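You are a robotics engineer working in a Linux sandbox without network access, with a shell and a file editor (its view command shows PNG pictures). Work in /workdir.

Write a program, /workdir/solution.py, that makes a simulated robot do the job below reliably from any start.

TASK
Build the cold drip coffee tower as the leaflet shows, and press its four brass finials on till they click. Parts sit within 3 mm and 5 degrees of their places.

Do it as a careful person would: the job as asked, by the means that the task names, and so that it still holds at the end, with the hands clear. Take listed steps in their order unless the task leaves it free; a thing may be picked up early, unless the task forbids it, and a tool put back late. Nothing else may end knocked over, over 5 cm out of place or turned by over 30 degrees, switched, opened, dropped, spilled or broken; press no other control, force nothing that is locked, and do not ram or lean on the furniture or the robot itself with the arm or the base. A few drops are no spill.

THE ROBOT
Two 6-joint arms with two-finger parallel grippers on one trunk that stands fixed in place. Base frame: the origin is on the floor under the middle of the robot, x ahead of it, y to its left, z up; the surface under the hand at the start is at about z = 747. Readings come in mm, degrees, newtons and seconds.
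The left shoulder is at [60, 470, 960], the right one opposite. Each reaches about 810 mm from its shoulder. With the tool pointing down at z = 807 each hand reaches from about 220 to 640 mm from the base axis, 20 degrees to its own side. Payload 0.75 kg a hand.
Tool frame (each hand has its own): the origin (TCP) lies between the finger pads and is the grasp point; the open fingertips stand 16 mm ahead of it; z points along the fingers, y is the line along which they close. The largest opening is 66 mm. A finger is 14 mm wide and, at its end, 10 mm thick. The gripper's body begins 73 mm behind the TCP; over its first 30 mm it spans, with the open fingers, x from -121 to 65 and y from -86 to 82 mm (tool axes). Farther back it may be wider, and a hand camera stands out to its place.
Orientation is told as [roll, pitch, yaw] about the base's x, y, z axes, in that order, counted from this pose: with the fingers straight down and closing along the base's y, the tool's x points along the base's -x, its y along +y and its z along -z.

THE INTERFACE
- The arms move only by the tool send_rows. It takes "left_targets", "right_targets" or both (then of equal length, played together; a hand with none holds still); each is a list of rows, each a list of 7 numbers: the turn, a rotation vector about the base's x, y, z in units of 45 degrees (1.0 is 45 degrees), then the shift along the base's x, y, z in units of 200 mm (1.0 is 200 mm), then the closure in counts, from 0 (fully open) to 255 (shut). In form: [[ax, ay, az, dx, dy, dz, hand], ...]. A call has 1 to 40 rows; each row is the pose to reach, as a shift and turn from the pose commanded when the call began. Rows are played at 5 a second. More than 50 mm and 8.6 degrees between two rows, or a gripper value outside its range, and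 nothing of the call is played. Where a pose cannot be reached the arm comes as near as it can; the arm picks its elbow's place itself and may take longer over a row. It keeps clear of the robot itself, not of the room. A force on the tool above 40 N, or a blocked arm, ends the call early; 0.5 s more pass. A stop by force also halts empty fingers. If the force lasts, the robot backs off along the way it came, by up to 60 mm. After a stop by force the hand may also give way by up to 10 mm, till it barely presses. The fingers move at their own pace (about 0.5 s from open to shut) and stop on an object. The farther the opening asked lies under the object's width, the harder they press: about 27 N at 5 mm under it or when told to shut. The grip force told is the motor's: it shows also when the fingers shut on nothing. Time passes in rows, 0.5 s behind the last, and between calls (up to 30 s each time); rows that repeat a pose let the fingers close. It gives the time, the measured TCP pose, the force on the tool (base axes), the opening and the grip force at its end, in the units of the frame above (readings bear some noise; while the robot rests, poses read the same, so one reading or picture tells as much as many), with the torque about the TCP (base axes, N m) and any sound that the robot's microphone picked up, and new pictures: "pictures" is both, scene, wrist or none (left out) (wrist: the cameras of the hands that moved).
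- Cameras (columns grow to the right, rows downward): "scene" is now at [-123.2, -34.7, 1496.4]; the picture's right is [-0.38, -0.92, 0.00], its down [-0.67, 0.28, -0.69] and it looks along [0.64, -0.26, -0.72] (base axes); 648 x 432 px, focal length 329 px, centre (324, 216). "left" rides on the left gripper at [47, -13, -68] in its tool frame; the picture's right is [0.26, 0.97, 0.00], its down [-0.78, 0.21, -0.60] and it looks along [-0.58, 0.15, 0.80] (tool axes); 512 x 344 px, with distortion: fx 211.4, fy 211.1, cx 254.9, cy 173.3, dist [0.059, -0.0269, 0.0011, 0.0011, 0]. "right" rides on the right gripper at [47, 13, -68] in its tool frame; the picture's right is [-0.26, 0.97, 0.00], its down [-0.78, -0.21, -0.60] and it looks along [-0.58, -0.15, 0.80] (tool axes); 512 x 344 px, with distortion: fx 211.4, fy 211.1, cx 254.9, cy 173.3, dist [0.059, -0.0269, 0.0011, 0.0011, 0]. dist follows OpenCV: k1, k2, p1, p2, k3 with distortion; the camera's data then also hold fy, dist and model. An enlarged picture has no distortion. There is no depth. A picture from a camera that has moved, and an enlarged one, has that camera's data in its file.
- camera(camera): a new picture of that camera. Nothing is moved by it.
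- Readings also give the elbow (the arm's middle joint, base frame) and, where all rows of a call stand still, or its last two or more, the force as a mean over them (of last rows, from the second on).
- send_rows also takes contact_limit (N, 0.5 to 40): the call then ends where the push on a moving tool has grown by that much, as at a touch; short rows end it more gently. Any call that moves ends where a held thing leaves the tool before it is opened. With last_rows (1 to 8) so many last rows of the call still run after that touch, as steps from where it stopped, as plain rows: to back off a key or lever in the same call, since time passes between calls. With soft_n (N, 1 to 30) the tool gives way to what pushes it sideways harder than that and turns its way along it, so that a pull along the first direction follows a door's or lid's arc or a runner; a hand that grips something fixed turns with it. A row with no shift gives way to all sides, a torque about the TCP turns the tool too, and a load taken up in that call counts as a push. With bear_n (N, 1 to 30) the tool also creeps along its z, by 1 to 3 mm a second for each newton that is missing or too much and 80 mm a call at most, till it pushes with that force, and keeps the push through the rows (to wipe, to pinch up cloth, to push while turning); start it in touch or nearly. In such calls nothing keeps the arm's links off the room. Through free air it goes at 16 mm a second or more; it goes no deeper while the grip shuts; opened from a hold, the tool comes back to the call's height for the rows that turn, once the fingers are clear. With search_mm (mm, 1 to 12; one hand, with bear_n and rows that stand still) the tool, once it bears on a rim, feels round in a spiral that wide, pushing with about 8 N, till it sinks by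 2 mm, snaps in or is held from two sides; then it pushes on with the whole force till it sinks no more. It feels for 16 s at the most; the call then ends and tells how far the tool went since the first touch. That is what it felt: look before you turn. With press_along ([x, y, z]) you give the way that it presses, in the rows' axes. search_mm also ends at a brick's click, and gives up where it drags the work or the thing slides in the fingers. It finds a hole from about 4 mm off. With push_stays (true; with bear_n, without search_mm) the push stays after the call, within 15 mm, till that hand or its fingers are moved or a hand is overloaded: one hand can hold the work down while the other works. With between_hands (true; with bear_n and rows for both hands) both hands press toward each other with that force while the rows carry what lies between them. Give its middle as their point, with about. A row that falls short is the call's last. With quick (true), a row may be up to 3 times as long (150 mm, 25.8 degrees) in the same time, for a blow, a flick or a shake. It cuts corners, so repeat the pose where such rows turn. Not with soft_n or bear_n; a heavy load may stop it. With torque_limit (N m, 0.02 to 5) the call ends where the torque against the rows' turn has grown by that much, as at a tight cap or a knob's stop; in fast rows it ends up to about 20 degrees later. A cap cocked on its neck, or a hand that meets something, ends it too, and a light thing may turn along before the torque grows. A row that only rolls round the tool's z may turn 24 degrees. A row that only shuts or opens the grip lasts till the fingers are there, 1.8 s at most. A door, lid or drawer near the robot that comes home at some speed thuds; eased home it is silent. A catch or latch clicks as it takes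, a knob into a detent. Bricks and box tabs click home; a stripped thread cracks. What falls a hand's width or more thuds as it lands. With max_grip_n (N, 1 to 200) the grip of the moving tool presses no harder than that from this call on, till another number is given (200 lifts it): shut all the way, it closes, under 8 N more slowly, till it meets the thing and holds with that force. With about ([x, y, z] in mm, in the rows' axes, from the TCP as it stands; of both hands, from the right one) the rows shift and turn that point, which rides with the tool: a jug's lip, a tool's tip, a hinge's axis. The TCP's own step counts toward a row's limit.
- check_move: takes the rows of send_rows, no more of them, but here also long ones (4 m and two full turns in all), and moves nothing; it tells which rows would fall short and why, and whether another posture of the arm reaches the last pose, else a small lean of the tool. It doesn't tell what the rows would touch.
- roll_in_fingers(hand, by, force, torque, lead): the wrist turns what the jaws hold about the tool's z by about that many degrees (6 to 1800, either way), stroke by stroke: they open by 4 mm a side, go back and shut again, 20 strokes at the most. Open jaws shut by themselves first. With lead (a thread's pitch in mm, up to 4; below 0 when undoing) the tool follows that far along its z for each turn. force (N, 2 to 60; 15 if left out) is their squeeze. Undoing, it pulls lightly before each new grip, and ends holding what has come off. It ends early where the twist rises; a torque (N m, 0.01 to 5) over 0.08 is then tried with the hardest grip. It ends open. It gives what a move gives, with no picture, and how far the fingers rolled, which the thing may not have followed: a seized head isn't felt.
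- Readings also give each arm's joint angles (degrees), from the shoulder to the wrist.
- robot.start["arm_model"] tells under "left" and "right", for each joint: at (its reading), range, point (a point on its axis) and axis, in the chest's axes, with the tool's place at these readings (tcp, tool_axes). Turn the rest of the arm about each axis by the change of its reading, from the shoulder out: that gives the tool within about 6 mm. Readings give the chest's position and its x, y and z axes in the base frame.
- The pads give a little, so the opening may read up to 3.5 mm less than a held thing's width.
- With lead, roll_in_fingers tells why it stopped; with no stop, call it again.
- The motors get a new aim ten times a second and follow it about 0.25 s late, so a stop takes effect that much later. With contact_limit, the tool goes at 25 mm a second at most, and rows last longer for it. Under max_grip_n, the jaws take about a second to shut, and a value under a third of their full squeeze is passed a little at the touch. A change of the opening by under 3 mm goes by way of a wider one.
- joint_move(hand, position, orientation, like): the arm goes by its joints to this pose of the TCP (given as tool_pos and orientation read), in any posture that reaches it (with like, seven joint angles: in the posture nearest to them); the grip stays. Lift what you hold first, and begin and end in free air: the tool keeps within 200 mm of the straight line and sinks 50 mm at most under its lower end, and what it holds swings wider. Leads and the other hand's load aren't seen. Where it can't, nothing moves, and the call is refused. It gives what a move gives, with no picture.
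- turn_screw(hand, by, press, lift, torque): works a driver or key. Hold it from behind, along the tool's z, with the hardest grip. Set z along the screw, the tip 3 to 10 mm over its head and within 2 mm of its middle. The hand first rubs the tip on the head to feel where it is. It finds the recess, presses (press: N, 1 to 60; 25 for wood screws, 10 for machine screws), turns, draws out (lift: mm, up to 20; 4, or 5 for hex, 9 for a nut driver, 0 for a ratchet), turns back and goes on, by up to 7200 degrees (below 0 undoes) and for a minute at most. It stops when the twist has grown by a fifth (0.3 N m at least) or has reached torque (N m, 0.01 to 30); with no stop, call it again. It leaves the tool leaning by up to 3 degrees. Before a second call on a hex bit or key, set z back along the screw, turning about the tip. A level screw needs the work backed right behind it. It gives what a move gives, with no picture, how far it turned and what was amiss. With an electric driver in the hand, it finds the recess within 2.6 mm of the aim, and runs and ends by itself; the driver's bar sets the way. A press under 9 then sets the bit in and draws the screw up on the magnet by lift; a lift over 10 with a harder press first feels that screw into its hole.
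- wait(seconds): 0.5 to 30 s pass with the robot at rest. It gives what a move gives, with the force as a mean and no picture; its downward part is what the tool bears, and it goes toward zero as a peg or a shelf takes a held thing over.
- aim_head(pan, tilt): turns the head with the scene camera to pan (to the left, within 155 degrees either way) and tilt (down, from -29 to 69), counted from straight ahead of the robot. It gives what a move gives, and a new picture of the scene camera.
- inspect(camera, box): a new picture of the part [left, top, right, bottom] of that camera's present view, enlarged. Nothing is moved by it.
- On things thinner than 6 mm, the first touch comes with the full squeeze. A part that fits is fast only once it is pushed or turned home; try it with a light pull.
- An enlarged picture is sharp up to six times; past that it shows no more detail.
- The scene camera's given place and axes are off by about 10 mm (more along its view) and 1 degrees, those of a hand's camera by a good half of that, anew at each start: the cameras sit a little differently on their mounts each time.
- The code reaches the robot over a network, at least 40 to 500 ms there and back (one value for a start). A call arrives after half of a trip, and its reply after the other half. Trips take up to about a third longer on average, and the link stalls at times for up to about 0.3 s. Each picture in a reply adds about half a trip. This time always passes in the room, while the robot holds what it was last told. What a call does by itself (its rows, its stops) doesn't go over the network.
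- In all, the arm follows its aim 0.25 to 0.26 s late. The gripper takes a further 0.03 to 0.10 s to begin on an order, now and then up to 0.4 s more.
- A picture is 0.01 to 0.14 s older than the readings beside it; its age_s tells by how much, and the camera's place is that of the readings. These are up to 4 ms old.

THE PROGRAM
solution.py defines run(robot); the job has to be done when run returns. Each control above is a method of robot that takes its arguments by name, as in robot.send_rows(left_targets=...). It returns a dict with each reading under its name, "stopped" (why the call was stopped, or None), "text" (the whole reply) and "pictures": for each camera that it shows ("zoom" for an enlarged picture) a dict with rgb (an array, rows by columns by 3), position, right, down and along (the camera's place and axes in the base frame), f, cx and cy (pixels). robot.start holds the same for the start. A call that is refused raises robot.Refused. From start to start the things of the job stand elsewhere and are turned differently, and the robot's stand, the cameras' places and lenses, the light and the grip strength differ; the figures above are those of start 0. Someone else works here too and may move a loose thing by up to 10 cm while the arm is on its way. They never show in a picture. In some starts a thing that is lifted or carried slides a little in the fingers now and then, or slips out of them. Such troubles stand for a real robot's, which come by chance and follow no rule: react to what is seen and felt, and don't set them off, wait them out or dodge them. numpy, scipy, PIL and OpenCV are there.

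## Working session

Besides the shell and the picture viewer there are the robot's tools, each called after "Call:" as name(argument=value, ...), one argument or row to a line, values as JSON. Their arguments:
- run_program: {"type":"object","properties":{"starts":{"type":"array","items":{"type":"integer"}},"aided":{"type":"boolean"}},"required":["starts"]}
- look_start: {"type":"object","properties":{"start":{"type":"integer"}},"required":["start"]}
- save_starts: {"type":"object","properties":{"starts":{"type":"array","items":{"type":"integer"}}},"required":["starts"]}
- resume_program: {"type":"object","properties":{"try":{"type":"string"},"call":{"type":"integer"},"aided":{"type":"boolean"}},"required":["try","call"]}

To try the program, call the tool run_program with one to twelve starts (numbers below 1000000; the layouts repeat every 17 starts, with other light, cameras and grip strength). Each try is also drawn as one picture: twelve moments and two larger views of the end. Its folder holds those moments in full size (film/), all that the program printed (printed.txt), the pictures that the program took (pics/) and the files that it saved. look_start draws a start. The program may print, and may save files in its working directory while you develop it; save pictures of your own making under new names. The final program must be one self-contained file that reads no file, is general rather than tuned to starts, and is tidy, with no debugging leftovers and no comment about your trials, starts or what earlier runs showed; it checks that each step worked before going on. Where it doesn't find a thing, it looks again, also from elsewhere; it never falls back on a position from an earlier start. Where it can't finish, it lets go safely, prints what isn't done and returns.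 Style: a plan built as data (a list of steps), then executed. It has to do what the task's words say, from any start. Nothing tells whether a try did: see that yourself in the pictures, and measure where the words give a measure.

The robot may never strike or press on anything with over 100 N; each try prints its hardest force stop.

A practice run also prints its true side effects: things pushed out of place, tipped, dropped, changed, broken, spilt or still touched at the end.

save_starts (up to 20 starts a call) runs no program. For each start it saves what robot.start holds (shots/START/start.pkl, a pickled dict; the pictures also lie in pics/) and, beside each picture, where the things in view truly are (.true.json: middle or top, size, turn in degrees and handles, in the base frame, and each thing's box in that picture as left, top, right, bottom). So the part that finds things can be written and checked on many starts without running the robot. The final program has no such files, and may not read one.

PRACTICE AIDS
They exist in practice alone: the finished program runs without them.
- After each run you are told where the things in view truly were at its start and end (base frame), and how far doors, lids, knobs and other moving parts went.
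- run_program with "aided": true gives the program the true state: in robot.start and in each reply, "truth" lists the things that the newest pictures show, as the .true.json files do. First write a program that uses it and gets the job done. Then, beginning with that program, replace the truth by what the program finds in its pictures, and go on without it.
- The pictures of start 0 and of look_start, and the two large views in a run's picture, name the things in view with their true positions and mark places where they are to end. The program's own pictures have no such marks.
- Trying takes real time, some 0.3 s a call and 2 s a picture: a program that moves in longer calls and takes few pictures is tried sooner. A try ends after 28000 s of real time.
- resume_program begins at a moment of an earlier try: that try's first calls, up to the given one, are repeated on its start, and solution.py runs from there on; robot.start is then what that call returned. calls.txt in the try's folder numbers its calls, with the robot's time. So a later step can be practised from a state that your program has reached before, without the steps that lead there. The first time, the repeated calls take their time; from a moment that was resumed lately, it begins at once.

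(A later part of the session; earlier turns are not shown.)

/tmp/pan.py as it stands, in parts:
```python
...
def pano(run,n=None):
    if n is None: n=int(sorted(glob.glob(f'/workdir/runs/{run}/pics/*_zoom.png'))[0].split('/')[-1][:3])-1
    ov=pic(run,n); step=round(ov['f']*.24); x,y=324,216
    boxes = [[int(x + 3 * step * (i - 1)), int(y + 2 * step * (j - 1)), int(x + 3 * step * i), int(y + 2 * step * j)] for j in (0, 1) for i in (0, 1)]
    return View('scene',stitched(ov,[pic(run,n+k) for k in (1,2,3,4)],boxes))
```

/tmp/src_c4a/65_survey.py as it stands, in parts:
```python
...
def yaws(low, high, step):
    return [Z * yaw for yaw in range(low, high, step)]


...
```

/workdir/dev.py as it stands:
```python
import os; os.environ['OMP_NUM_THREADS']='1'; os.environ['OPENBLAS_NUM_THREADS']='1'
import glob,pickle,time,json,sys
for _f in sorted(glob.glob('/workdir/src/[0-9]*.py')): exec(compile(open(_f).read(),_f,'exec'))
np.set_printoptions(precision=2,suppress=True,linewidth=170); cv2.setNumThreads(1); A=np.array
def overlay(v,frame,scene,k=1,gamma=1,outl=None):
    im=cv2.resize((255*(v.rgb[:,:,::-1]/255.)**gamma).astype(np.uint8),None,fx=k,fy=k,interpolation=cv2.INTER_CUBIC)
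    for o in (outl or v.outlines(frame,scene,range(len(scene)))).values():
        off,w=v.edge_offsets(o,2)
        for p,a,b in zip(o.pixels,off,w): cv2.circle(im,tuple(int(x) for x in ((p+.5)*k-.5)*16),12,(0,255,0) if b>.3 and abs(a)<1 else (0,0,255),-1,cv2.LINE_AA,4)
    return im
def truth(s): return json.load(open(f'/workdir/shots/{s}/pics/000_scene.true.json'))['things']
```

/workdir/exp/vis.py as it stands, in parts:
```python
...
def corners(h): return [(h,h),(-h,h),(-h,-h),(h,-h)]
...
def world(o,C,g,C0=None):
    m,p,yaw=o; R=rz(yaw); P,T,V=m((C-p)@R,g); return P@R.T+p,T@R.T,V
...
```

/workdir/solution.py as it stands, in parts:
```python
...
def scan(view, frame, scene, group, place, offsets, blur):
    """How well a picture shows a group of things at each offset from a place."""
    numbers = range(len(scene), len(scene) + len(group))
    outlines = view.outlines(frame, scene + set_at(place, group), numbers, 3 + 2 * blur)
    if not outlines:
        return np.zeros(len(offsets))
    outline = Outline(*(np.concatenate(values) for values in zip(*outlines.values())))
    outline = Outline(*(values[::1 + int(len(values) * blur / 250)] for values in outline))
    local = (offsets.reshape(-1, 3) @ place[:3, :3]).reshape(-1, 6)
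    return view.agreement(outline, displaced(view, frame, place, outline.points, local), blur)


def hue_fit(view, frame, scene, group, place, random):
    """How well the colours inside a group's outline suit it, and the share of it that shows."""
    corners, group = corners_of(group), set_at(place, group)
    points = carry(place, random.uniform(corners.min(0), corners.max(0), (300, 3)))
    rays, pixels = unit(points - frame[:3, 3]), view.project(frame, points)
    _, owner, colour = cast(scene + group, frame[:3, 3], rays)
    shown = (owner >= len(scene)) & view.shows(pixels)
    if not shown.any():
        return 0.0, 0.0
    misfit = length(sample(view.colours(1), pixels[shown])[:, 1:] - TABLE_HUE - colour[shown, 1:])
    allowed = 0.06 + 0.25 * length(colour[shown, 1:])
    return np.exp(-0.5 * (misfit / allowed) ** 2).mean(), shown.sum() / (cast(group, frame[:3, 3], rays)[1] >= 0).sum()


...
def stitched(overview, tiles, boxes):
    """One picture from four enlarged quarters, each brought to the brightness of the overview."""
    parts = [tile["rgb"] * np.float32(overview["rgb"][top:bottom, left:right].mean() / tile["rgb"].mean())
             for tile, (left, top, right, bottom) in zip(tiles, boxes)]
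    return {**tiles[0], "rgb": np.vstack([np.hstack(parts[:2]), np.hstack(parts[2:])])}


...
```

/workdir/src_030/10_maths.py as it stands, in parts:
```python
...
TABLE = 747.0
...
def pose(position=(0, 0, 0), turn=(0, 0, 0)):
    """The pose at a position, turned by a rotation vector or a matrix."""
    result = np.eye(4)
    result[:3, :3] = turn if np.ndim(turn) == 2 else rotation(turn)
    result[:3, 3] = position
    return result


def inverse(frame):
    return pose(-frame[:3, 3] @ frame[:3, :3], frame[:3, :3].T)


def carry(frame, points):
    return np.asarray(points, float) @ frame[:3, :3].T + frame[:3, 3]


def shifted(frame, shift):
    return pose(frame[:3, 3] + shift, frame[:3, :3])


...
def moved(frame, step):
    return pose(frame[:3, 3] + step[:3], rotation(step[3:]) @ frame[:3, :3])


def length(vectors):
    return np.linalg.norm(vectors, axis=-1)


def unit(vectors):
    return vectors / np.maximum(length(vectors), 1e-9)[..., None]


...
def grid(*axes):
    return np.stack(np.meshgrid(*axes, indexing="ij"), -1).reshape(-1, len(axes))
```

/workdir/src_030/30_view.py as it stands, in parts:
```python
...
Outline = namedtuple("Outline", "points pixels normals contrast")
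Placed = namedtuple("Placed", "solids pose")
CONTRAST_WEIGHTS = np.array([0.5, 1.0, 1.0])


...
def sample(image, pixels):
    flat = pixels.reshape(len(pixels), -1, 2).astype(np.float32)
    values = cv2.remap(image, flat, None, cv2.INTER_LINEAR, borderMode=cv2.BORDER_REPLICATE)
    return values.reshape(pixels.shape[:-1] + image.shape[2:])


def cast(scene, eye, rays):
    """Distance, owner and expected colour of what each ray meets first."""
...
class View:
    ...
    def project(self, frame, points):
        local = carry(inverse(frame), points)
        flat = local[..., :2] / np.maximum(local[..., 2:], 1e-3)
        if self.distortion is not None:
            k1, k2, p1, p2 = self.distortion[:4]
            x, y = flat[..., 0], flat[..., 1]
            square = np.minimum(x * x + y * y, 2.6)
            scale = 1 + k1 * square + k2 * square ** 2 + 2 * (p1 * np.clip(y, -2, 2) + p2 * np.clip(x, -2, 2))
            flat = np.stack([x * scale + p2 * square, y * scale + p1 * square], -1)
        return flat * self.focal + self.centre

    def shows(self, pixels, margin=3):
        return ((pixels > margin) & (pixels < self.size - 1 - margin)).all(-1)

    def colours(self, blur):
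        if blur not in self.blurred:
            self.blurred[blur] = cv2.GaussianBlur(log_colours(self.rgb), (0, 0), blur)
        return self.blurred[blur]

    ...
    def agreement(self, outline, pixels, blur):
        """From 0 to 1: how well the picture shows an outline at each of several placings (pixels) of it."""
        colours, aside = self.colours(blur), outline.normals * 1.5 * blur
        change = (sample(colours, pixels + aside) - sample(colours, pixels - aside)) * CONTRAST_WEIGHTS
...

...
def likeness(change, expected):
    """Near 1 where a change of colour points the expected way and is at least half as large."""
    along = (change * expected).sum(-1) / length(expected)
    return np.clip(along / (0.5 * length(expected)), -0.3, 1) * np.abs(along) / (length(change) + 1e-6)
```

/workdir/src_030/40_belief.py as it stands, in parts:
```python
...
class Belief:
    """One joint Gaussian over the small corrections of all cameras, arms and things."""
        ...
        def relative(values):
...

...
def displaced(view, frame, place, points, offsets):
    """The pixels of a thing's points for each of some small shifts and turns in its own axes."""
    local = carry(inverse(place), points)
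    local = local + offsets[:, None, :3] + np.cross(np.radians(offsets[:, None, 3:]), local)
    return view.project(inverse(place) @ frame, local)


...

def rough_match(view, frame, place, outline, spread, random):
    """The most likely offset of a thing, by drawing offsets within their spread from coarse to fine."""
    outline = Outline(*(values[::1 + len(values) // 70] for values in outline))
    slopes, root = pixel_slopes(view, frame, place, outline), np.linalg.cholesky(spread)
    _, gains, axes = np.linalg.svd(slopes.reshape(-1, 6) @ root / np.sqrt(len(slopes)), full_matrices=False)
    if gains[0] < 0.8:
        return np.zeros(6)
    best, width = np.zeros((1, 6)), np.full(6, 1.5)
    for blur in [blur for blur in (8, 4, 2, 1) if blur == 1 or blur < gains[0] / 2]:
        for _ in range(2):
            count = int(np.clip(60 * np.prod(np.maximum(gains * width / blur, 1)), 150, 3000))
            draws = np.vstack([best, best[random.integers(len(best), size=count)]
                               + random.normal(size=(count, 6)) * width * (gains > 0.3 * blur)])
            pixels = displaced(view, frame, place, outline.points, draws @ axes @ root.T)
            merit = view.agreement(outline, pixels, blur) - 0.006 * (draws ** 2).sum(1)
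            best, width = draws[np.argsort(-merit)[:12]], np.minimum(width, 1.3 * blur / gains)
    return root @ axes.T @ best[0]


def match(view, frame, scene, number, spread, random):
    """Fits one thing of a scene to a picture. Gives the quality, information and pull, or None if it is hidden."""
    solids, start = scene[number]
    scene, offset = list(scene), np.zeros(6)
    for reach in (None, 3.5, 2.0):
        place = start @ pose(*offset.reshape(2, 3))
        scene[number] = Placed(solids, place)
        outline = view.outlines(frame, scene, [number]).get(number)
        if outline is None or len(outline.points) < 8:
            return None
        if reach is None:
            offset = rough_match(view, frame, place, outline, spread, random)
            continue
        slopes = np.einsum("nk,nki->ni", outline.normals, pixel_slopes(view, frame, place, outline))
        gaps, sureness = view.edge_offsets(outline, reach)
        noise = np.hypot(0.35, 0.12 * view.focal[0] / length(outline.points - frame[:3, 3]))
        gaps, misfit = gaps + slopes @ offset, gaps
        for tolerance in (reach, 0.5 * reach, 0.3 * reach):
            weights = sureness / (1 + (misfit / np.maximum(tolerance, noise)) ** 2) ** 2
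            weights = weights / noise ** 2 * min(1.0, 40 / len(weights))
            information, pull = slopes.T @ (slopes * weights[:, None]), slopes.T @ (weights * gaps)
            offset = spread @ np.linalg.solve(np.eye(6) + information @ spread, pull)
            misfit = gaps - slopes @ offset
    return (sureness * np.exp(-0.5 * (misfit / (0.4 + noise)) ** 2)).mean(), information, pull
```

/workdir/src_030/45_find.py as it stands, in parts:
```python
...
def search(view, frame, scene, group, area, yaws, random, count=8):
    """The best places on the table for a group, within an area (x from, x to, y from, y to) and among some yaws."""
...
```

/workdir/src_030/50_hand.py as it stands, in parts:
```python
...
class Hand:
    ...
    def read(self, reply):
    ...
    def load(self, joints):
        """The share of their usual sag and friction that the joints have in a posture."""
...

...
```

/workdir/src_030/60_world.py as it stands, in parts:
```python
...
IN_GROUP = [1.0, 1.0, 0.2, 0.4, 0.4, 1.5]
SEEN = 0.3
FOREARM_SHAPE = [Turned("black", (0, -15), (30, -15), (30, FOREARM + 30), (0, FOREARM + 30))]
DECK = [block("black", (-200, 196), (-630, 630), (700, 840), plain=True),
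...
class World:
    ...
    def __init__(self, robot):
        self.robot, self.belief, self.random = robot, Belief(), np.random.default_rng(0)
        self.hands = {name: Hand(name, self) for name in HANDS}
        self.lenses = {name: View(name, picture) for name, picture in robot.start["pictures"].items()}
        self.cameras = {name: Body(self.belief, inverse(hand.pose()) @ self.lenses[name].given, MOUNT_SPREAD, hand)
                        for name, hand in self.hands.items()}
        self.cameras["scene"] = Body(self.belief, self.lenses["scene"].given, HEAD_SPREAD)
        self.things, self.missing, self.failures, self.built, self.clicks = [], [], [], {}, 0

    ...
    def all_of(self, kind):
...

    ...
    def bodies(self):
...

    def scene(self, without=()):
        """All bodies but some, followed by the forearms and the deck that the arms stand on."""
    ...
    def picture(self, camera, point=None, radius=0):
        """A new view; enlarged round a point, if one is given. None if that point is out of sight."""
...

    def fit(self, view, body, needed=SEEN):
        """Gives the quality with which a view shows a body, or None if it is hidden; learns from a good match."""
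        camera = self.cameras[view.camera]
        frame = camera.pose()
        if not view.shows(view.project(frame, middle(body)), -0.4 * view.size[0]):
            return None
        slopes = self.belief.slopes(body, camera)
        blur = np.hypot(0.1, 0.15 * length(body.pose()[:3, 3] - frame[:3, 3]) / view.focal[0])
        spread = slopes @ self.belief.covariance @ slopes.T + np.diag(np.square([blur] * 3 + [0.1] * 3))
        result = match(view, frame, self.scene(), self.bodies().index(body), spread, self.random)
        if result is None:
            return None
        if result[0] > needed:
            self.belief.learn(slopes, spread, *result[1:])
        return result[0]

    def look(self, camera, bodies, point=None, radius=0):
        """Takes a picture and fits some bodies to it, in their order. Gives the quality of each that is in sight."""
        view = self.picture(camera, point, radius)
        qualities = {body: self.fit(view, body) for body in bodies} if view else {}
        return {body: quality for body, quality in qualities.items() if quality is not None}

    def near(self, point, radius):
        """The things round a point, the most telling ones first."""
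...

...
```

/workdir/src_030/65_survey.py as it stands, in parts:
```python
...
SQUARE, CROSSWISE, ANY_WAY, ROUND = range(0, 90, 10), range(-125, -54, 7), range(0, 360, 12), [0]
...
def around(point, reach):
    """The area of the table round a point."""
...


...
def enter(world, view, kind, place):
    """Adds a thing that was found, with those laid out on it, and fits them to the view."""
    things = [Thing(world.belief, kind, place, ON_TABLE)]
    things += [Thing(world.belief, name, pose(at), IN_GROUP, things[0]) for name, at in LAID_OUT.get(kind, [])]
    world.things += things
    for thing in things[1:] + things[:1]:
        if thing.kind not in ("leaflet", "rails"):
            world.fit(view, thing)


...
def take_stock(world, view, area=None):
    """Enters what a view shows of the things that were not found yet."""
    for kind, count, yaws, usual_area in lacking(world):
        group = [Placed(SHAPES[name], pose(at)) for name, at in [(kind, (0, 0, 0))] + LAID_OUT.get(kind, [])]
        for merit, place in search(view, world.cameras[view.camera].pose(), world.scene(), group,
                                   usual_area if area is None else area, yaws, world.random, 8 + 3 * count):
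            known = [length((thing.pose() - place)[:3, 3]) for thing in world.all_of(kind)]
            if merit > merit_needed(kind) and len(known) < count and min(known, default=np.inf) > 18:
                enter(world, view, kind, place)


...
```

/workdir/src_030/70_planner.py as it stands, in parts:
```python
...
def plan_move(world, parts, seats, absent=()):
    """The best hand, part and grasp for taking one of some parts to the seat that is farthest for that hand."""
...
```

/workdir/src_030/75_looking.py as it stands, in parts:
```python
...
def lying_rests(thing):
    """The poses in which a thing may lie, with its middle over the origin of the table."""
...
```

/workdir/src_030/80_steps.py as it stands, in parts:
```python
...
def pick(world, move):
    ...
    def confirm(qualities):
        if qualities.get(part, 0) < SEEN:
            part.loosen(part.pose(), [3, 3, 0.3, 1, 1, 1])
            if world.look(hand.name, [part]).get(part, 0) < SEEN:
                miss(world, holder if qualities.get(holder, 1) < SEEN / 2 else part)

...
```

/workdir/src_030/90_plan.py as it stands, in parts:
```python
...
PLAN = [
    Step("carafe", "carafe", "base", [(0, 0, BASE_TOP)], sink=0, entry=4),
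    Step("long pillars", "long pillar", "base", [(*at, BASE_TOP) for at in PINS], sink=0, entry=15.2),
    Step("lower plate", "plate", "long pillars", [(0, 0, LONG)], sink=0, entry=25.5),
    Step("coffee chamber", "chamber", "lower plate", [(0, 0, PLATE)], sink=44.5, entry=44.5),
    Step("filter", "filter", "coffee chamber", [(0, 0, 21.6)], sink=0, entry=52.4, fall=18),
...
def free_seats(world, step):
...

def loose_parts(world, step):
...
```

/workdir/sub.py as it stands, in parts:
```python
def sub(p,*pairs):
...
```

```bash
cd /workdir && for s in 130 164 131; do echo "== $s"; grep -E -B5 -A14 "!! Setback in (pick|place)" runs/030_start$s/log.txt | grep -E "^>> [pf]|search|\[[0-9]+\] |!! Setback in p|==" | cut -c1-170 | head -36; done
```

```text
== 130
>> pick long pillar right tilt 35 h 81 jaw 33 cost 2.8 at [ 606.8 -340.1  756.7] (cpu 139)
  [85] right f211: lid 0.65/0.6/0.1 chamb 0.64/0.3/0.0 long 0.63/0.8/0.4 long 0.68/0.2/0.2 long 0.74/0.2/0.1 long 0.01/0.0/0.0
  [86] right f211: long 0.02/0.0/0.0
!! Setback in pick the long pillar is not where it was
>> find_again long pillar (cpu 141)
  search right 0.21[ 608. -291.] 0.14[ 598. -208.] 0.10[ 594. -254.] 0.02[ 646. -254.] 0.02[ 624. -275.]
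  search right 0.64[ 607. -242.] 0.61[ 607. -291.] 0.47[ 605. -194.] 0.05[ 629. -217.] 0.03[ 572. -293.]
  search right 0.07[ 641. -425.] 0.06[ 645. -346.] 0.05[ 685. -225.] 0.00[ 647. -258.] 0.00[ 648. -258.]
  search scene 0.67[ 606. -240.] 0.67[ 606. -290.] 0.03[ 707. -332.] 0.02[ 625. -296.] 0.01[ 627. -247.]
  search scene 0.83[ 607. -241.] 0.81[ 607. -190.] 0.53[ 599. -287.] 0.03[ 707. -333.] 0.01[ 625. -246.]
  search scene 0.13[ 701. -325.] 0.12[ 695. -212.] 0.10[ 694. -212.] 0.10[ 669. -261.] 0.06[ 672. -262.]
>> pick short pillar right tilt 41 h 44 jaw 33 cost 3.9 at [ 552.2 -341.4  756.8] (cpu 276)
  [399] right f211: stand 0.46/2.3/0.2 rack 0.55/2.3/0.1 jar 0.42/1.7/0.4 lid 0.66/0.9/0.1 short 0.39/0.4/0.0 short 0.72/0.4/0.1 short 0.67/1.0/0.2 short 0.07/0.0/0.0 nee
  [400] right f211: short 0.13/0.0/0.0
!! Setback in pick the short pillar is not where it was
>> find_again short pillar (cpu 277)
  search right 0.45[ 551. -244.] 0.34[ 549. -300.] 0.14[ 453. -292.] 0.11[ 461. -307.] 0.08[ 555. -269.]
  search right 0.74[ 551. -245.] 0.66[ 550. -295.] 0.37[ 547. -218.] 0.21[ 544. -315.] 0.11[ 467. -318.]
  search right 0.24[ 548. -317.] 0.11[ 641. -362.] 0.08[ 676. -369.] 0.07[ 663. -400.] 0.00[ 415. -245.]
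  search scene 0.46[ 537. -189.] 0.36[ 537. -238.] 0.19[ 561. -247.] 0.19[ 561. -196.] 0.13[ 613. -366.]
  search scene 0.71[ 551. -243.] 0.56[ 551. -293.] 0.46[ 552. -194.] 0.14[ 601. -360.]
  search scene 0.21[ 595. -260.] 0.17[ 590. -204.] 0.15[ 480. -327.] 0.14[ 597. -313.] 0.13[ 522. -345.]
  [407] scene f1483: short 0.70/12.0/6.5
>> pick short pillar right tilt 10 h 44 jaw 33 cost 2.1 at [ 551.  -193.1  756.9] (cpu 387)
  [531] right f211: stand 0.71/0.6/0.0 rack 0.27/0.0/0.0 short 0.10/0.0/0.0
  [532] right f211: short 0.11/0.0/0.0
!! Setback in pick the short pillar is not where it was
>> find_again short pillar (cpu 388)
  search right 0.58[ 556. -141.] 0.18[ 569. -138.] 0.12[ 528. -155.] 0.10[ 526. -223.] 0.10[ 603. -320.]
  search right 0.63[ 550. -144.] 0.15[ 562. -135.] 0.11[ 526. -157.] 0.11[ 526. -218.] 0.08[ 594. -310.]
  search right 0.27[ 565. -131.] 0.17[ 553. -141.] 0.15[ 607. -139.] 0.08[ 522. -127.] 0.08[581. -98.]
  [536] right f211: short 0.56/0.5/0.8
>> pick short pillar right tilt 20 h 36 jaw 33 cost 1.9 at [ 549.8 -144.   757. ] (cpu 418)
  [539] right f211: base 0.62/0.1/0.1 caraf 0.80/0.5/0.1 long 0.22/0.0/0.0 long 0.60/0.4/0.1 short 0.54/0.5/0.2
== 164
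>> pick chamber right tilt 41 h 60 jaw 60 cost 2.5 at [ 702.3 -180.8  747.2] (cpu 201)
  [284] right f211: chamb 0.27/0.0/0.0
  [285] right f211: chamb 0.27/0.0/0.0
!! Setback in pick the chamber is not where it was
>> find_again chamber (cpu 201)
  search right 0.15[ 703. -181.] 0.08[839. -59.] 0.05[ 845. -182.] 0.04[ 807. -279.] 0.02[ 682. -219.]
  search right 0.07[ 697. -203.] 0.04[ 681. -147.] 0.02[ 684. -162.] 0.01[ 691. -221.] 0.00[743. -49.]
  search right 0.10[ 737. -165.] 0.08[ 691. -195.] 0.03[ 683. -140.] 0.03[695. -60.] 0.03[ 681. -215.]
  search scene 0.51[ 702. -181.] 0.08[ 661. -175.] 0.03[ 589. -285.] 0.02[ 593. -180.] 0.02[ 593. -233.]
  search scene 0.31[ 718. -184.] 0.20[ 739. -190.] 0.03[ 566. -217.] 0.03[ 565. -165.] 0.03[ 577. -148.]
  search scene 0.27[ 713. -183.] 0.25[ 739. -189.] 0.04[ 570. -238.] 0.04[ 565. -218.] 0.03[ 572. -184.]
  [292] scene f1586: chamb 0.65/0.2/0.0
>> pick chamber right tilt 41 h 60 jaw 60 cost 2.5 at [ 702.5 -180.8  747. ] (cpu 274)
  [296] right f211: chamb 0.26/0.0/0.0
  [297] right f211: chamb 0.26/0.0/0.0
!! Setback in pick the chamber is not where it was
>> find_again chamber (cpu 275)
  search right 0.12[ 707. -181.] 0.03[725. -84.] 0.02[ 814. -272.] 0.02[ 679. -149.] 0.01[ 685. -216.]
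  search right 0.08[ 743. -166.] 0.06[ 698. -198.] 0.04[705. -54.] 0.02[ 684. -142.] 0.02[ 698. -223.]
  search right 0.09[ 736. -166.] 0.05[ 682. -139.] 0.03[ 685. -218.] 0.03[ 690. -194.] 0.01[706. -65.]
  search scene 0.52[ 703. -181.] 0.07[ 663. -178.] 0.03[ 594. -282.] 0.03[ 593. -180.] 0.02[ 589. -234.]
  search scene 0.30[ 718. -184.] 0.21[ 739. -190.] 0.04[ 566. -217.] 0.03[ 578. -148.] 0.02[ 562. -164.]
  search scene 0.26[ 712. -183.] 0.25[ 739. -188.] 0.05[ 569. -240.] 0.03[ 573. -165.] 0.03[ 569. -140.]
  [304] scene f1586: chamb 0.65/0.2/0.0
== 131
  [647] left f211: finia 0.68/0.2/0.0
!! Setback in pick the left arm was stopped: stopped in row 11 (left hand): the held thing left the tool; the commanded pose is now the measured one
>> find_again finial (cpu 386)
  search left 0.62[311. 128.] 0.00[432.  27.] 0.00[420.  31.] 0.00[398.  19.] 0.00[372.  27.]
  search left 0.72[311. 127.] 0.58[310. 130.] 0.00[424.  23.] 0.00[434.  13.] 0.00[400.  13.]
  [655] left f211: finia 0.73/1.1/1.2
>> pick finial left tilt 10 h 3 jaw 33.4 cost 5.1 at [281.6 305.5 746.9] (cpu 425)
  [658] left f211: finia 0.85/1.3/0.1
>> pick finial left tilt 90 h 3 jaw 33.4 cost 8.3 at [306.3 135.4 754.7] (cpu 548)
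  [693] left f211: finia 0.00/0.0/0.0
  [694] left f211: finia 0.00/0.0/0.0
!! Setback in pick the finial is not where it was
>> find_again finial (cpu 551)
  search left 0.69[375. 121.] 0.03[359. 210.] 0.03[368. 237.] 0.02[405. 209.] 0.02[383. 216.]
  search left 0.71[375. 120.] 0.62[375. 117.] 0.35[379. 122.] 0.05[361. 224.] 0.05[413. 206.]
  [699] left f211: finia 0.70/4.2/5.6
>> pick finial left tilt 70 h 3 jaw 33.4 cost 5.2 at [376.6 109.7 759.6] (cpu 578)
```

```bash
cd /workdir && cat /tmp/snap.py /tmp/pan.py /tmp/e.py; ls runs/030_start163/*.pkl runs/030_start135/*.pkl | xargs -n1 basename | tr '\n' ' '
```

```text
import sys; _argv=sys.argv[:]; sys.argv=sys.argv[:1]
exec(open('/workdir/dev.py').read())
def load(path):
    class U(pickle.Unpickler):
        def persistent_load(self, p): return None if p == 'robot' else globals()[p[6:]]
    w = U(open(path, 'rb')).load()
    for t in w.things: t.solids = SHAPES[t.kind]
    return w
def last(run): return load(sorted(glob.glob(f'/workdir/runs/{run}/state_*.pkl'))[-1])
exec(open('/tmp/snap.py').read())
def pic(run,n):
    f=glob.glob(f'/workdir/runs/{run}/pics/{n:03d}_*.png')[0]; d=json.load(open(f[:-3]+'json')); d['rgb']=cv2.imread(f)[:,:,::-1].copy(); return d
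def pano(run,n=None):
    if n is None: n=int(sorted(glob.glob(f'/workdir/runs/{run}/pics/*_zoom.png'))[0].split('/')[-1][:3])-1
    ov=pic(run,n); step=round(ov['f']*.24); x,y=324,216
    boxes = [[int(x + 3 * step * (i - 1)), int(y + 2 * step * (j - 1)), int(x + 3 * step * i), int(y + 2 * step * j)] for j in (0, 1) for i in (0, 1)]
    return View('scene',stitched(ov,[pic(run,n+k) for k in (1,2,3,4)],boxes))
exec(open('/tmp/snap.py').read())
def wl(n):
    r=glob.glob(f'/workdir/runs/02[23]_start{n}')[0]; w=load(sorted(glob.glob(r+'/state_*.pkl'))[0]); w.failures=[]; w.built={'base':w.all_of('base')}
    return w
def why(w,parts,seats):
    sc=w.scene(w.hands.values())
    for hand in w.hands.values():
      seat=max(seats,key=lambda seat: length(seat.pose()[:3,3]-SHOULDERS[hand.name]))
      for part in parts:
        for grip in GRIPS[part.kind]:
            o=[]
            for tilt in range(0,80,7):
                g=grasp_of(grip,tilt); pk=stances(hand,part.kind,part.pose(),g,60); pt=stances(hand,part.kind,shifted(seat.pose(),seat.fall*Z),g,seat.entry+20-seat.fall)
                af=w.scene([*w.hands.values(),part])+[Placed(part.solids,seat.pose())]
                o.append(('-' if not pk else 'x' if roomiest(hand,pk,grip,sc).frame is None else 'P')+('-' if not pt else 'x' if roomiest(hand,pt,grip,af).frame is None else 'S'))
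            if any(x[0]!='-' for x in o): print('    ',hand.name,part.pose()[:2,3].round(),seat.pose()[:2,3].round(),grip.floor,' '.join(o))
if __name__=='__main__':
  for n in map(int,_argv[1:]):
    w=wl(n); o=[]; t0=time.time()
    for step in PLAN:
        while seats:=free_seats(w,step):
            parts=loose_parts(w,step)
            m=next(filter(None,(plan_move(w,parts,c) for c in [seats]+[[s] for s in seats[:-1]])),None)
            if m is None: o.append(step.part[:3]+':NONE'+str(parts[0].pose()[:2,3].round())); part,seat=parts[0],seats[0]
            else: part,seat=m.part,m.seat; o.append(f"{step.part[:2]}{m.hand.name[0].upper()}{m.tilt}/{m.cost:.0f}")
            part.put(seat.pose(),SEATED,seat.carrier); w.built[step.name].append(part)
    print(n,round(time.time()-t0),w.built['base'][0].pose()[:2,3].round(),' '.join(o),flush=True)
moves.pkl state_0037.pkl state_0102.pkl state_0139.pkl state_0183.pkl state_0216.pkl state_0255.pkl state_0297.pkl state_0306.pkl state_0315.pkl state_0323.pkl state_0332.pkl state_0340.pkl state_0349.pkl state_0357.pkl state_0366.pkl state_0374.pkl state_0383.pkl state_0391.pkl state_0400.pkl state_0408.pkl state_0417.pkl state_0425.pkl state_0434.pkl state_0442.pkl state_0451.pkl state_0458.pkl moves.pkl state_0037.pkl state_0076.pkl state_0117.pkl state_0161.pkl state_0200.pkl state_0243.pkl state_0287.pkl state_0329.pkl state_0346.pkl state_0362.pkl state_0404.pkl state_0412.pkl state_0416.pkl state_0419.pkl state_0422.pkl state_0425.pkl state_0428.pkl state_0431.pkl state_0434.pkl 
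```

```bash
cd /workdir && cat > /tmp/a.py <<'E'
exec(open('/tmp/pan.py').read())
v=pano('030_start130'); w=load(sorted(glob.glob('/workdir/runs/030_start130/state_*.pkl'))[0])
print([(t.kind,t.pose()[:3,3].round()) for t in w.things if t.kind in('rack','base','chamber')], v.focal, v.size)
im=v.rgb[:,:,::-1].clip(0,255).astype(np.uint8); print(im.shape)
a=cv2.resize(im,(660,440)); b=cv2.resize(cv2.imread(glob.glob('/workdir/runs/030_start164/ov/0284*')[0]),(660,440))
cv2.imwrite('/workdir/pics/ov.jpg',np.hstack([a,b]))
E
python3 /tmp/a.py; head -12 runs/030_start130/log.txt | cut -c1-200
```

```text
[('base', array([475.,   4., 747.])), ('rack', array([ 581., -266.,  747.])), ('chamber', array([ 702., -172.,  747.]))] [900.9 900.9] [1296  864]
(864, 1296, 3)
#1 t2 send l x5 p[ 342.4   92.6 1014.6] F[-0.5 -0.1 -4.3] g66.0 0.1  
#2 t4 join l x0 p[ 232.8  497.9 1032.5] F[ 5.9 -0.7  5. ] g66.0 0.2  
#3 t5 send r x4 p[ 344.8 -237.8 1049.3] F[ 1.   1.  -3.1] g65.9 0.0  
#4 t7 join r x0 p[ 232.9 -498.4 1032.4] F[ 6.3 -0.5  3.5] g65.9 0.1  
#5 t8 aim_  
  search scene 0.83[490.   0.] 0.10[492. -64.] 0.09[ 686. -247.] 0.08[ 508. -193.] 0.05[307. 330.]
  search scene 0.76[ 466. -251.] 0.22[ 505. -263.] 0.13[ 417. -236.] 0.12[ 468. -162.] 0.09[ 599. -240.]
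  search scene 0.64[479. 236.] 0.36[324. 271.] 0.16[398. 255.] 0.13[273. 519.] 0.11[370. 520.]
  search scene 0.81[ 587. -221.] 0.55[ 587. -170.] 0.50[ 586. -270.] 0.27[ 585. -120.] 0.26[ 585. -320.]
  search scene 0.91[ 432. -425.] 0.11[922. 457.] 0.10[915.  16.] 0.08[898. 246.] 0.06[776. -16.]
  search scene 0.31[ 711. -169.] 0.16[ 667. -175.] 0.09[469.   6.] 0.08[ 623. -210.] 0.04[274. 494.]
  search scene 0.62[ 665. -384.] 0.27[453. 294.] 0.22[611. 260.] 0.16[781. 166.] 0.15[591. 168.]
```

View /workdir/pics/ov.jpg

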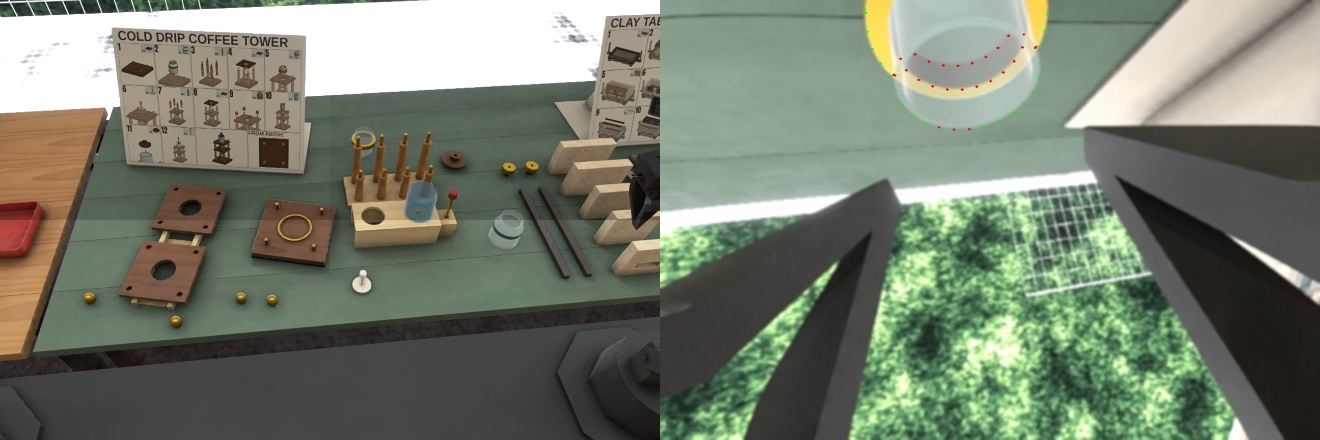

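```bash
cd /workdir && cat > /tmp/b.py <<'E'
import glob,re,collections
D=collections.defaultdict(list); F=[]
for f in glob.glob('/workdir/runs/02[236]_start*/log.txt')+glob.glob('/workdir/runs/030_start*/log.txt'):
    L=open(f).read().split('\n')
    for i,l in enumerate(L):
        if l.startswith('>> pick'):
            kind=l.split()[2][:5]; qs=[]; res='ok'
            for m in L[i+1:]:
                if m.startswith('>>'): break
                if m.startswith('!!'): res='miss' if 'not where' in m else 'other'; break
                if m.startswith('  ['):
                    q=re.findall(kind+r' (\d\.\d+)',m)
                    if q: qs.append(max(map(float,q)) if len(q)==1 else None)
            qs=[q for q in qs if q is not None]
            if res=='ok' and qs: D[kind].append(min(qs[:2]))
            if res=='miss': F.append((f.split('/')[-2][2:].replace('_start',':'),kind,qs[-1:]))
import numpy as np
for k,v in D.items(): print(k,len(v),np.sort(v)[:6],np.median(v))
print(F)
E
python3 /tmp/b.py
```

```text
caraf 44 [0.51 0.53 0.53 0.53 0.54 0.56] 0.66
long 170 [0.22 0.41 0.48 0.5  0.5  0.52] 0.64
plate 72 [0.3  0.36 0.36 0.37 0.38 0.39] 0.47
chamb 37 [0.3  0.32 0.34 0.35 0.37 0.37] 0.48
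filte 37 [0.47 0.61 0.61 0.62 0.62 0.62] 0.71
short 130 [0.06 0.39 0.44 0.44 0.46 0.48] 0.61
finia 120 [0.33 0.39 0.55 0.58 0.62 0.62] 0.71
jar 26 [0.51 0.53 0.58 0.59 0.68 0.69] 0.78
lid 26 [0.47 0.49 0.52 0.55 0.56 0.57] 0.59
needl 26 [0.54 0.62 0.65 0.66 0.66 0.66] 0.7
[('2:106', 'caraf', [0.12]), ('6:152', 'chamb', [0.01]), ('6:148', 'chamb', [0.03]), ('6:127', 'chamb', [0.01]), ('3:114', 'caraf', [0.05]), ('3:114', 'finia', [0.77]), ('3:119', 'long', [0.74]), ('3:119', 'long', [0.05]), ('3:119', 'long', [0.03]), ('3:112', 'caraf', [0.02]), ('3:111', 'caraf', [0.04]), ('3:111', 'short', [0.73]), ('3:117', 'long', [0.09]), ('3:117', 'long', [0.71]), ('3:115', 'caraf', [0.04]), ('0:131', 'finia', [0.0]), ('0:135', 'chamb', [0.02]), ('0:135', 'chamb', [0.01]), ('0:135', 'chamb', [0.01]), ('0:135', 'chamb', [0.02]), ('0:135', 'chamb', [0.01]), ('0:135', 'chamb', [0.01]), ('0:135', 'chamb', [0.01]), ('0:135', 'chamb', [0.01]), ('0:135', 'chamb', [0.02]), ('0:135', 'chamb', [0.01]), ('0:161', 'finia', [0.0]), ('0:161', 'finia', [0.17]), ('0:130', 'long', [0.02]), ('0:130', 'short', [0.13]), ('0:130', 'short', [0.11]), ('0:164', 'chamb', [0.27]), ('0:164', 'chamb', [0.26]), ('0:148', 'lid', [0.0]), ('0:163', 'filte', [0.03])]
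```

```bash
cd /workdir && cat > /tmp/c.py <<'E'
exec(open('/tmp/pan.py').read())
import cProfile,pstats
v=pano('030_start130'); w=load(sorted(glob.glob('/workdir/runs/030_start130/state_*.pkl'))[0]); w.failures=[]
def prof(f):
    p=cProfile.Profile(); t=time.process_time(); p.runcall(f); print('cpu',time.process_time()-t); 
    s=pstats.Stats(p).stats
    for k,x in sorted(s.items(),key=lambda kv:-kv[1][3])[:16]: print(f'   {k[2][:30]:30s} n{x[0]:7d} own {x[2]:.1f} cum {x[3]:.1f}')
ch=w.all_of('chamber')[0]
prof(lambda:search(v,w.cameras['scene'].pose(),w.scene([ch]),[Placed(ch.solids,lying_rests(ch)[0])],around(ch.pose()[:3,3],350),ANY_WAY,w.random))
w.built={'base':w.all_of('base')}
prof(lambda:plan_move(w,loose_parts(w,PLAN[1]),free_seats(w,PLAN[1])))
prof(lambda:[w.fit(v,t) for t in w.near(A([500,-100,747]),250)])
E
python3 /tmp/c.py
```

```text
cpu 27.110439168
   <lambda>                       n      1 own 0.0 cum 27.1
   search                         n      1 own 0.2 cum 27.1
   scan                           n    632 own 0.1 cum 26.4
   agreement                      n    616 own 2.0 cum 12.4
   displaced                      n    616 own 1.9 cum 9.0
   <method 'reduce' of 'numpy.ufu n  63326 own 5.5 cum 5.5
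   project                        n   2520 own 3.2 cum 5.3
   likeness                       n    616 own 1.0 cum 5.1
   outlines                       n    632 own 0.3 cum 4.8
   length                         n  36954 own 0.1 cum 3.1
   norm                           n  36954 own 0.9 cum 3.0
   sample                         n   1236 own 0.0 cum 2.7
   cross                          n   7592 own 2.0 cum 2.6
   shows                          n   1256 own 0.9 cum 2.4
   edges                          n  13790 own 0.6 cum 2.4
   <remap>                        n   1236 own 2.3 cum 2.3
cpu 8.096096707999997
   <lambda>                       n      1 own 0.0 cum 8.1
   plan_move                      n      1 own 0.0 cum 8.1
   roomiest                       n    170 own 0.0 cum 4.2
   room                           n    367 own 0.8 cum 3.7
   stances                        n    663 own 0.2 cum 3.7
   joints_at                      n   8941 own 0.1 cum 2.5
   <method 'reduce' of 'numpy.ufu n 194163 own 1.8 cum 1.8
   joints_for                     n   8941 own 0.6 cum 1.7
   distance                       n  10174 own 0.5 cum 0.9
   pose                           n  44456 own 0.3 cum 0.8
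   <method 'min' of 'numpy.ndarra n  44648 own 0.1 cum 0.7
   _amin                          n  44684 own 0.0 cum 0.6
   length                         n  29915 own 0.1 cum 0.6
   rotation                       n  34328 own 0.1 cum 0.6
   norm                           n  29915 own 0.3 cum 0.5
   strain                         n  15995 own 0.3 cum 0.5
cpu 0.9777479410000041
   <lambda>                       n      1 own 0.0 cum 1.0
   fit                            n     15 own 0.0 cum 1.0
   match                          n     15 own 0.0 cum 0.8
   outlines                       n     45 own 0.0 cum 0.7
   cast                           n     45 own 0.1 cum 0.5
   edges                          n    639 own 0.0 cum 0.1
   length                         n   5818 own 0.0 cum 0.1
   <method 'reduce' of 'numpy.ufu n  18317 own 0.1 cum 0.1
   norm                           n   5818 own 0.1 cum 0.1
   <method 'mean' of 'numpy.ndarr n   3696 own 0.0 cum 0.1
   pose                           n   3554 own 0.0 cum 0.1
   _mean                          n   3696 own 0.0 cum 0.1
   hit                            n    290 own 0.0 cum 0.1
   pose                           n    941 own 0.0 cum 0.1
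   scene                          n     15 own 0.0 cum 0.1
   cross                          n    459 own 0.0 cum 0.1
```

```bash
cd /workdir && cat > /tmp/ed.py <<'E'
exec(open('/workdir/sub.py').read())
sub('src/10_maths.py','''def length(vectors):
    return np.linalg.norm(vectors, axis=-1)
''','''def dot(first, second):
    return np.einsum("...i,...i", first, second)


def length(vectors):
    return np.sqrt(dot(vectors, vectors))
''')
sub('src/30_view.py','''        local = carry(inverse(frame), points)
        flat = local[..., :2] / np.maximum(local[..., 2:], 1e-3)
        if self.distortion is not None:
            k1, k2, p1, p2 = self.distortion[:4]
            x, y = flat[..., 0], flat[..., 1]
            square = np.minimum(x * x + y * y, 2.6)
            scale = 1 + k1 * square + k2 * square ** 2 + 2 * (p1 * np.clip(y, -2, 2) + p2 * np.clip(x, -2, 2))
            flat = np.stack([x * scale + p2 * square, y * scale + p1 * square], -1)
        return flat * self.focal + self.centre

    def shows(self, pixels, margin=3):
        return ((pixels > margin) & (pixels < self.size - 1 - margin)).all(-1)
''','''        return self.pixels(*carry(inverse(frame), points).T)

    def pixels(self, right, down, ahead):
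        """Where points show that are given in the camera's own axes."""
        x, y = (values / np.maximum(ahead, 1e-3) for values in (right, down))
        if self.distortion is not None:
            k1, k2, p1, p2 = self.distortion[:4]
            square = np.minimum(x * x + y * y, 2.6)
            scale = 1 + k1 * square + k2 * square ** 2 + 2 * (p1 * np.clip(y, -2, 2) + p2 * np.clip(x, -2, 2))
            x, y = x * scale + p2 * square, y * scale + p1 * square
        return np.stack([x * self.focal[0] + self.centre[0], y * self.focal[1] + self.centre[1]], -1)

    def shows(self, pixels, margin=3):
        inside = (pixels > margin) & (pixels < self.size - 1 - margin)
        return inside[..., 0] & inside[..., 1]
''',
'''    along = (change * expected).sum(-1) / length(expected)
''','''    along = dot(change, expected) / length(expected)
''')
sub('src/40_belief.py','''    local = carry(inverse(place), points)
    local = local + offsets[:, None, :3] + np.cross(np.radians(offsets[:, None, 3:]), local)
    return view.project(inverse(place) @ frame, local)
''','''    local, relative = carry(inverse(place), points), inverse(frame) @ place
    motions = np.array([axis + 0 * local for axis in np.eye(3)] + [np.radians(np.cross(axis, local)) for axis in np.eye(3)])
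    return view.pixels(*(start + offsets @ (motions @ axis) for start, axis in zip(carry(relative, local).T, relative[:3, :3])))
''')
E
python3 /tmp/ed.py; grep -n "\.project(" src/*.py | cut -c1-150; python3 /tmp/c.py | head -18
```

```text
src/30_view.py:90:        pixels = self.project(frame, points)
src/30_view.py:95:        normals = unit(self.project(frame, points + 0.01 * directions) - pixels)[:, ::-1] * (1, -1)
src/30_view.py:96:        aside = self.project(frame, eye + 100 * (rays + across)) - pixels
src/45_find.py:31:    rays, pixels = unit(points - frame[:3, 3]), view.project(frame, points)
src/60_world.py:80:        centre, depth = lens.project(frame, point), carry(inverse(frame), point)[2]
src/60_world.py:92:        if not view.shows(view.project(frame, middle(body)), -0.4 * view.size[0]):
cpu 18.910991658
   <lambda>                       n      1 own 0.0 cum 19.0
   search                         n      1 own 0.2 cum 19.0
   scan                           n    632 own 0.1 cum 18.2
   agreement                      n    616 own 2.2 cum 9.8
   outlines                       n    632 own 0.4 cum 5.6
   sample                         n   1236 own 0.0 cum 3.3
   <remap>                        n   1236 own 2.9 cum 2.9
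   likeness                       n    616 own 0.6 cum 2.8
   displaced                      n    616 own 0.1 cum 2.8
   edges                          n  13790 own 0.6 cum 2.7
   dot                            n  37570 own 0.2 cum 2.5
   einsum                         n  37570 own 0.1 cum 2.2
   <built-in method numpy._core._ n  37570 own 2.2 cum 2.2
   length                         n  36954 own 0.3 cum 1.8
   cast                           n    644 own 0.5 cum 1.7
   pixels                         n   2520 own 0.4 cum 1.5
cpu 9.388435485999999
```

```bash
cd /workdir && cat > src/45_find.py <<'E'
# ---------------------------------------------------------------- finding things

TABLE_HUE = np.array([-0.14, 0.10])
Sight = namedtuple("Sight", "view frame scene")
Find = namedtuple("Find", "merit pose shown", defaults=[1.0])


def set_at(place, group):
    return [Placed(solids, place @ local) for solids, local in group]


def corners_of(group):
    return np.vstack([carry(frame, solid.corners) for solids, frame in group for solid in solids])


def scan(sight, group, place, offsets, blur):
    """How well a picture shows a group of things at each offset from a place."""
    view, frame, scene = sight
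    numbers = range(len(scene), len(scene) + len(group))
    outlines = view.outlines(frame, scene + set_at(place, group), numbers, 3 + 2 * blur)
    if not outlines:
        return np.zeros(len(offsets))
    outline = Outline(*(np.concatenate(values) for values in zip(*outlines.values())))
    outline = Outline(*(values[::1 + int(len(values) * blur / 250)] for values in outline))
    local = (offsets.reshape(-1, 3) @ place[:3, :3]).reshape(-1, 6)
    return view.agreement(outline, displaced(view, frame, place, outline.points, local), blur)


def hue_fit(sight, group, place):
    """How well the colours inside a group's outline suit it, and the share of it that shows."""
    (view, frame, scene), corners, group = sight, corners_of(group), set_at(place, group)
    points = carry(place, grid(*np.linspace(corners.min(0), corners.max(0), 9)[1:-1].T))
    rays, pixels = unit(points - frame[:3, 3]), view.project(frame, points)
    _, owner, colour = cast(scene + group, frame[:3, 3], rays)
    shown = (owner >= len(scene)) & view.shows(pixels)
    if not shown.any():
        return 0.0, 0.0
    misfit = length(sample(view.colours(1), pixels[shown])[:, 1:] - TABLE_HUE - colour[shown, 1:])
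    allowed = 0.06 + 0.25 * length(colour[shown, 1:])
    return np.exp(-0.5 * (misfit / allowed) ** 2).mean(), shown.sum() / (cast(group, frame[:3, 3], rays)[1] >= 0).sum()


def coarseness(sight, group, point):
    """The size of a group, and the blur in pixels and the step in mm that suit a search for it near a point."""
    size, pixel = length(corners_of(group[:1])[:, :2]).max(), length(sight.frame[:3, 3] - point) / sight.view.focal[0]
    blur = int(np.clip(2 ** np.round(np.log2(size / pixel / 15)), 2, 4))
    return size, blur, 1.5 * blur * pixel


def polish(sight, group, place, turning):
    """Shifts a group, and turns it if that matters, till it suits a picture best."""
    size, blur, step = coarseness(sight, group, place[:3, 3])
    for level in (blur, blur / 2, blur / 4, 1):
        span = np.linspace(-1, 1, 7) * step * level / blur
        near = grid(span, span, [0], [0], [0], 1.5 * np.degrees(span / size) if turning else [0])
        merits = scan(sight, group, place, near, max(level, 1))
        place = moved(place, near[merits.argmax()])
    fit, shown = hue_fit(sight, group, place)
    return Find(merits.max() * np.sqrt(fit * min(1, 1.5 * shown)), place, shown)


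def search(sight, group, area, yaws, level=TABLE, count=8):
    """The best places for a group on a level, within an area (x from, x to, y from, y to) and among some yaws."""
    centre = np.array([np.mean(area[:2]), np.mean(area[2:]), level])
    size, blur, step = coarseness(sight, group, centre)
    widths = np.subtract(area[1::2], area[::2])
    counts = np.ceil(widths / length(sight.frame[:3, 3] - centre) * 7)
    cell, gap, finds = widths / counts, min(size, 40), []
    offsets = grid(*(np.arange(-width / 2, width / 2, step) for width in cell), *[[0]] * 4)
    for corner, yaw in itertools.product(grid(*map(np.arange, counts)), yaws):
        place = pose([*(area[::2] + (corner + 0.5) * cell), level], yaw * Z)
        merits = scan(sight._replace(scene=[]), group, place, offsets, blur)
        for _ in range(5):
            best = merits.argmax()
            finds.append(Find(merits[best], shifted(place, offsets[best, :3])))
            merits[length(offsets - offsets[best]) < gap] = -1
    return distinct([polish(sight, group, find.pose, len(yaws) > 1) for find in distinct(finds, gap)[:count]], gap)


def distinct(finds, gap):
    kept = []
    for find in sorted(finds, key=lambda find: -find.merit)[:200]:
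        if all(length(find.pose[:3, 3] - other.pose[:3, 3]) > gap or find.pose[0, :2] @ other.pose[0, :2] < 0
               for other in kept):
            kept.append(find)
    return kept


def stitched(overview, tiles, boxes):
    """One picture from four enlarged quarters, each brought to the brightness of the overview."""
    parts = [tile["rgb"] * np.float32(overview["rgb"][top:bottom, left:right].mean() / tile["rgb"].mean())
             for tile, (left, top, right, bottom) in zip(tiles, boxes)]
    return {**tiles[0], "rgb": np.vstack([np.hstack(parts[:2]), np.hstack(parts[2:])])}


E
cat > /tmp/ed.py <<'E'
exec(open('/workdir/sub.py').read())
sub('src/45_find.py','''    points = carry(place, grid(*np.linspace(corners.min(0), corners.max(0), 9)[1:-1].T))
''','''    scatter = np.random.default_rng(0).uniform(corners.min(0), corners.max(0), (300, 3))
    points = carry(place, scatter)
''')
sub('src/40_belief.py','''def rough_match(view, frame, place, outline, spread, random):
    """The most likely offset of a thing, by drawing offsets within their spread from coarse to fine."""
''','''def rough_match(view, frame, place, outline, spread):
    """The most likely offset of a thing, by drawing offsets within their spread from coarse to fine."""
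    random = np.random.default_rng(0)
''','''def match(view, frame, scene, number, spread, random):
    """Fits one thing of a scene to a picture. Gives the quality, information and pull, or None if it is hidden."""
    solids, start = scene[number]
    scene, offset = list(scene), np.zeros(6)
    for reach in (None, 3.5, 2.0):
''','''def match(sight, number, spread, rough):
    """Fits one thing of a scene to a picture. Gives the quality, information and pull, or None if it is hidden."""
    view, frame, scene, offset = sight.view, sight.frame, list(sight.scene), np.zeros(6)
    solids, start = scene[number]
    for reach in (None, 3.5, 2.0) if rough else (3.5, 2.0):
''','rough_match(view, frame, place, outline, spread, random)','rough_match(view, frame, place, outline, spread)')
sub('src/45_find.py','''Sight = namedtuple("Sight", "view frame scene")
''','')
sub('src/30_view.py','''Placed = namedtuple("Placed", "solids pose")
''','''Placed = namedtuple("Placed", "solids pose")
Sight = namedtuple("Sight", "view frame scene")
''')
sub('src/60_world.py','''self.robot, self.belief, self.random = robot, Belief(), np.random.default_rng(0)''','self.robot, self.belief = robot, Belief()',
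'''    def fit(self, view, body, needed=SEEN):
        """Gives the quality with which a view shows a body, or None if it is hidden; learns from a good match."""
''','''    def sight(self, view, without=()):
        """A new view, with where it is taken from and all that is known to be around."""
        return Sight(view, self.cameras[view.camera].pose(), self.scene(without))

    def fit(self, view, body, needed=SEEN, rough=True):
        """Gives the quality with which a view shows a body, or None if it is hidden; learns from a good match."""
''','''match(view, frame, self.scene(), self.bodies().index(body), spread, self.random)''','''match(self.sight(view), self.bodies().index(body), spread, rough)''',
'''    def look(self, camera, bodies, point=None, radius=0):
        """Takes a picture and fits some bodies to it, in their order. Gives the quality of each that is in sight."""
        view = self.picture(camera, point, radius)
        qualities = {body: self.fit(view, body) for body in bodies} if view else {}
''','''    def look(self, camera, bodies, needed=SEEN):
        """Takes a picture and fits some bodies to it, in their order. Gives the quality of each that is in sight."""
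        view = self.picture(camera)
        qualities = {body: self.fit(view, body, needed) for body in bodies}
''','SEEN = 0.3\n','SEEN, GLIMPSED = 0.3, 0.21\n')
sub('src/65_survey.py','''            world.fit(view, thing)
''','''            world.fit(view, thing, rough=False)
''','''        for merit, place in search(view, world.cameras[view.camera].pose(), world.scene(), group,
                                   usual_area if area is None else area, yaws, world.random, 8 + 3 * count):
''','''        for merit, place, _ in search(world.sight(view), group, usual_area if area is None else area, yaws,
                                      count=8 + 3 * count):
''')
sub('src/80_steps.py','''            if world.look(hand.name, [part]).get(part, 0) < SEEN:''','''            if world.look(hand.name, [part], GLIMPSED).get(part, 0) < GLIMPSED:''')
E
python3 /tmp/ed.py; grep -n "\.look(" src/*.py | cut -c1-170; grep -n "random" src/*.py | cut -c1-140
```

```text
src/75_looking.py:46:    return world.look(hand.name, [hand, *world.near(point, radius)])
src/75_looking.py:71:        world.look(hand.name, [base])
src/80_steps.py:60:            if world.look(hand.name, [part], GLIMPSED).get(part, 0) < GLIMPSED:
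src/80_steps.py:68:    confirm(world.look(hand.name, [hand, part]))
src/80_steps.py:71:    world.look(hand.name, [hand, part])
src/80_steps.py:88:    world.look(hand.name, [part])
src/80_steps.py:281:    world.look(hand.name, [part])
src/40_belief.py:104:    random = np.random.default_rng(0)
src/40_belief.py:114:            draws = np.vstack([best, best[random.integers(len(best), size=count)]
src/40_belief.py:115:                               + random.normal(size=(count, 6)) * width * (gains > 0.3 * blur)])
src/45_find.py:31:    scatter = np.random.default_rng(0).uniform(corners.min(0), corners.max(0), (300, 3))
src/75_looking.py:157:                      search(view, world.cameras[view.camera].pose(), scene, group, area, yaws, world.random)]
```

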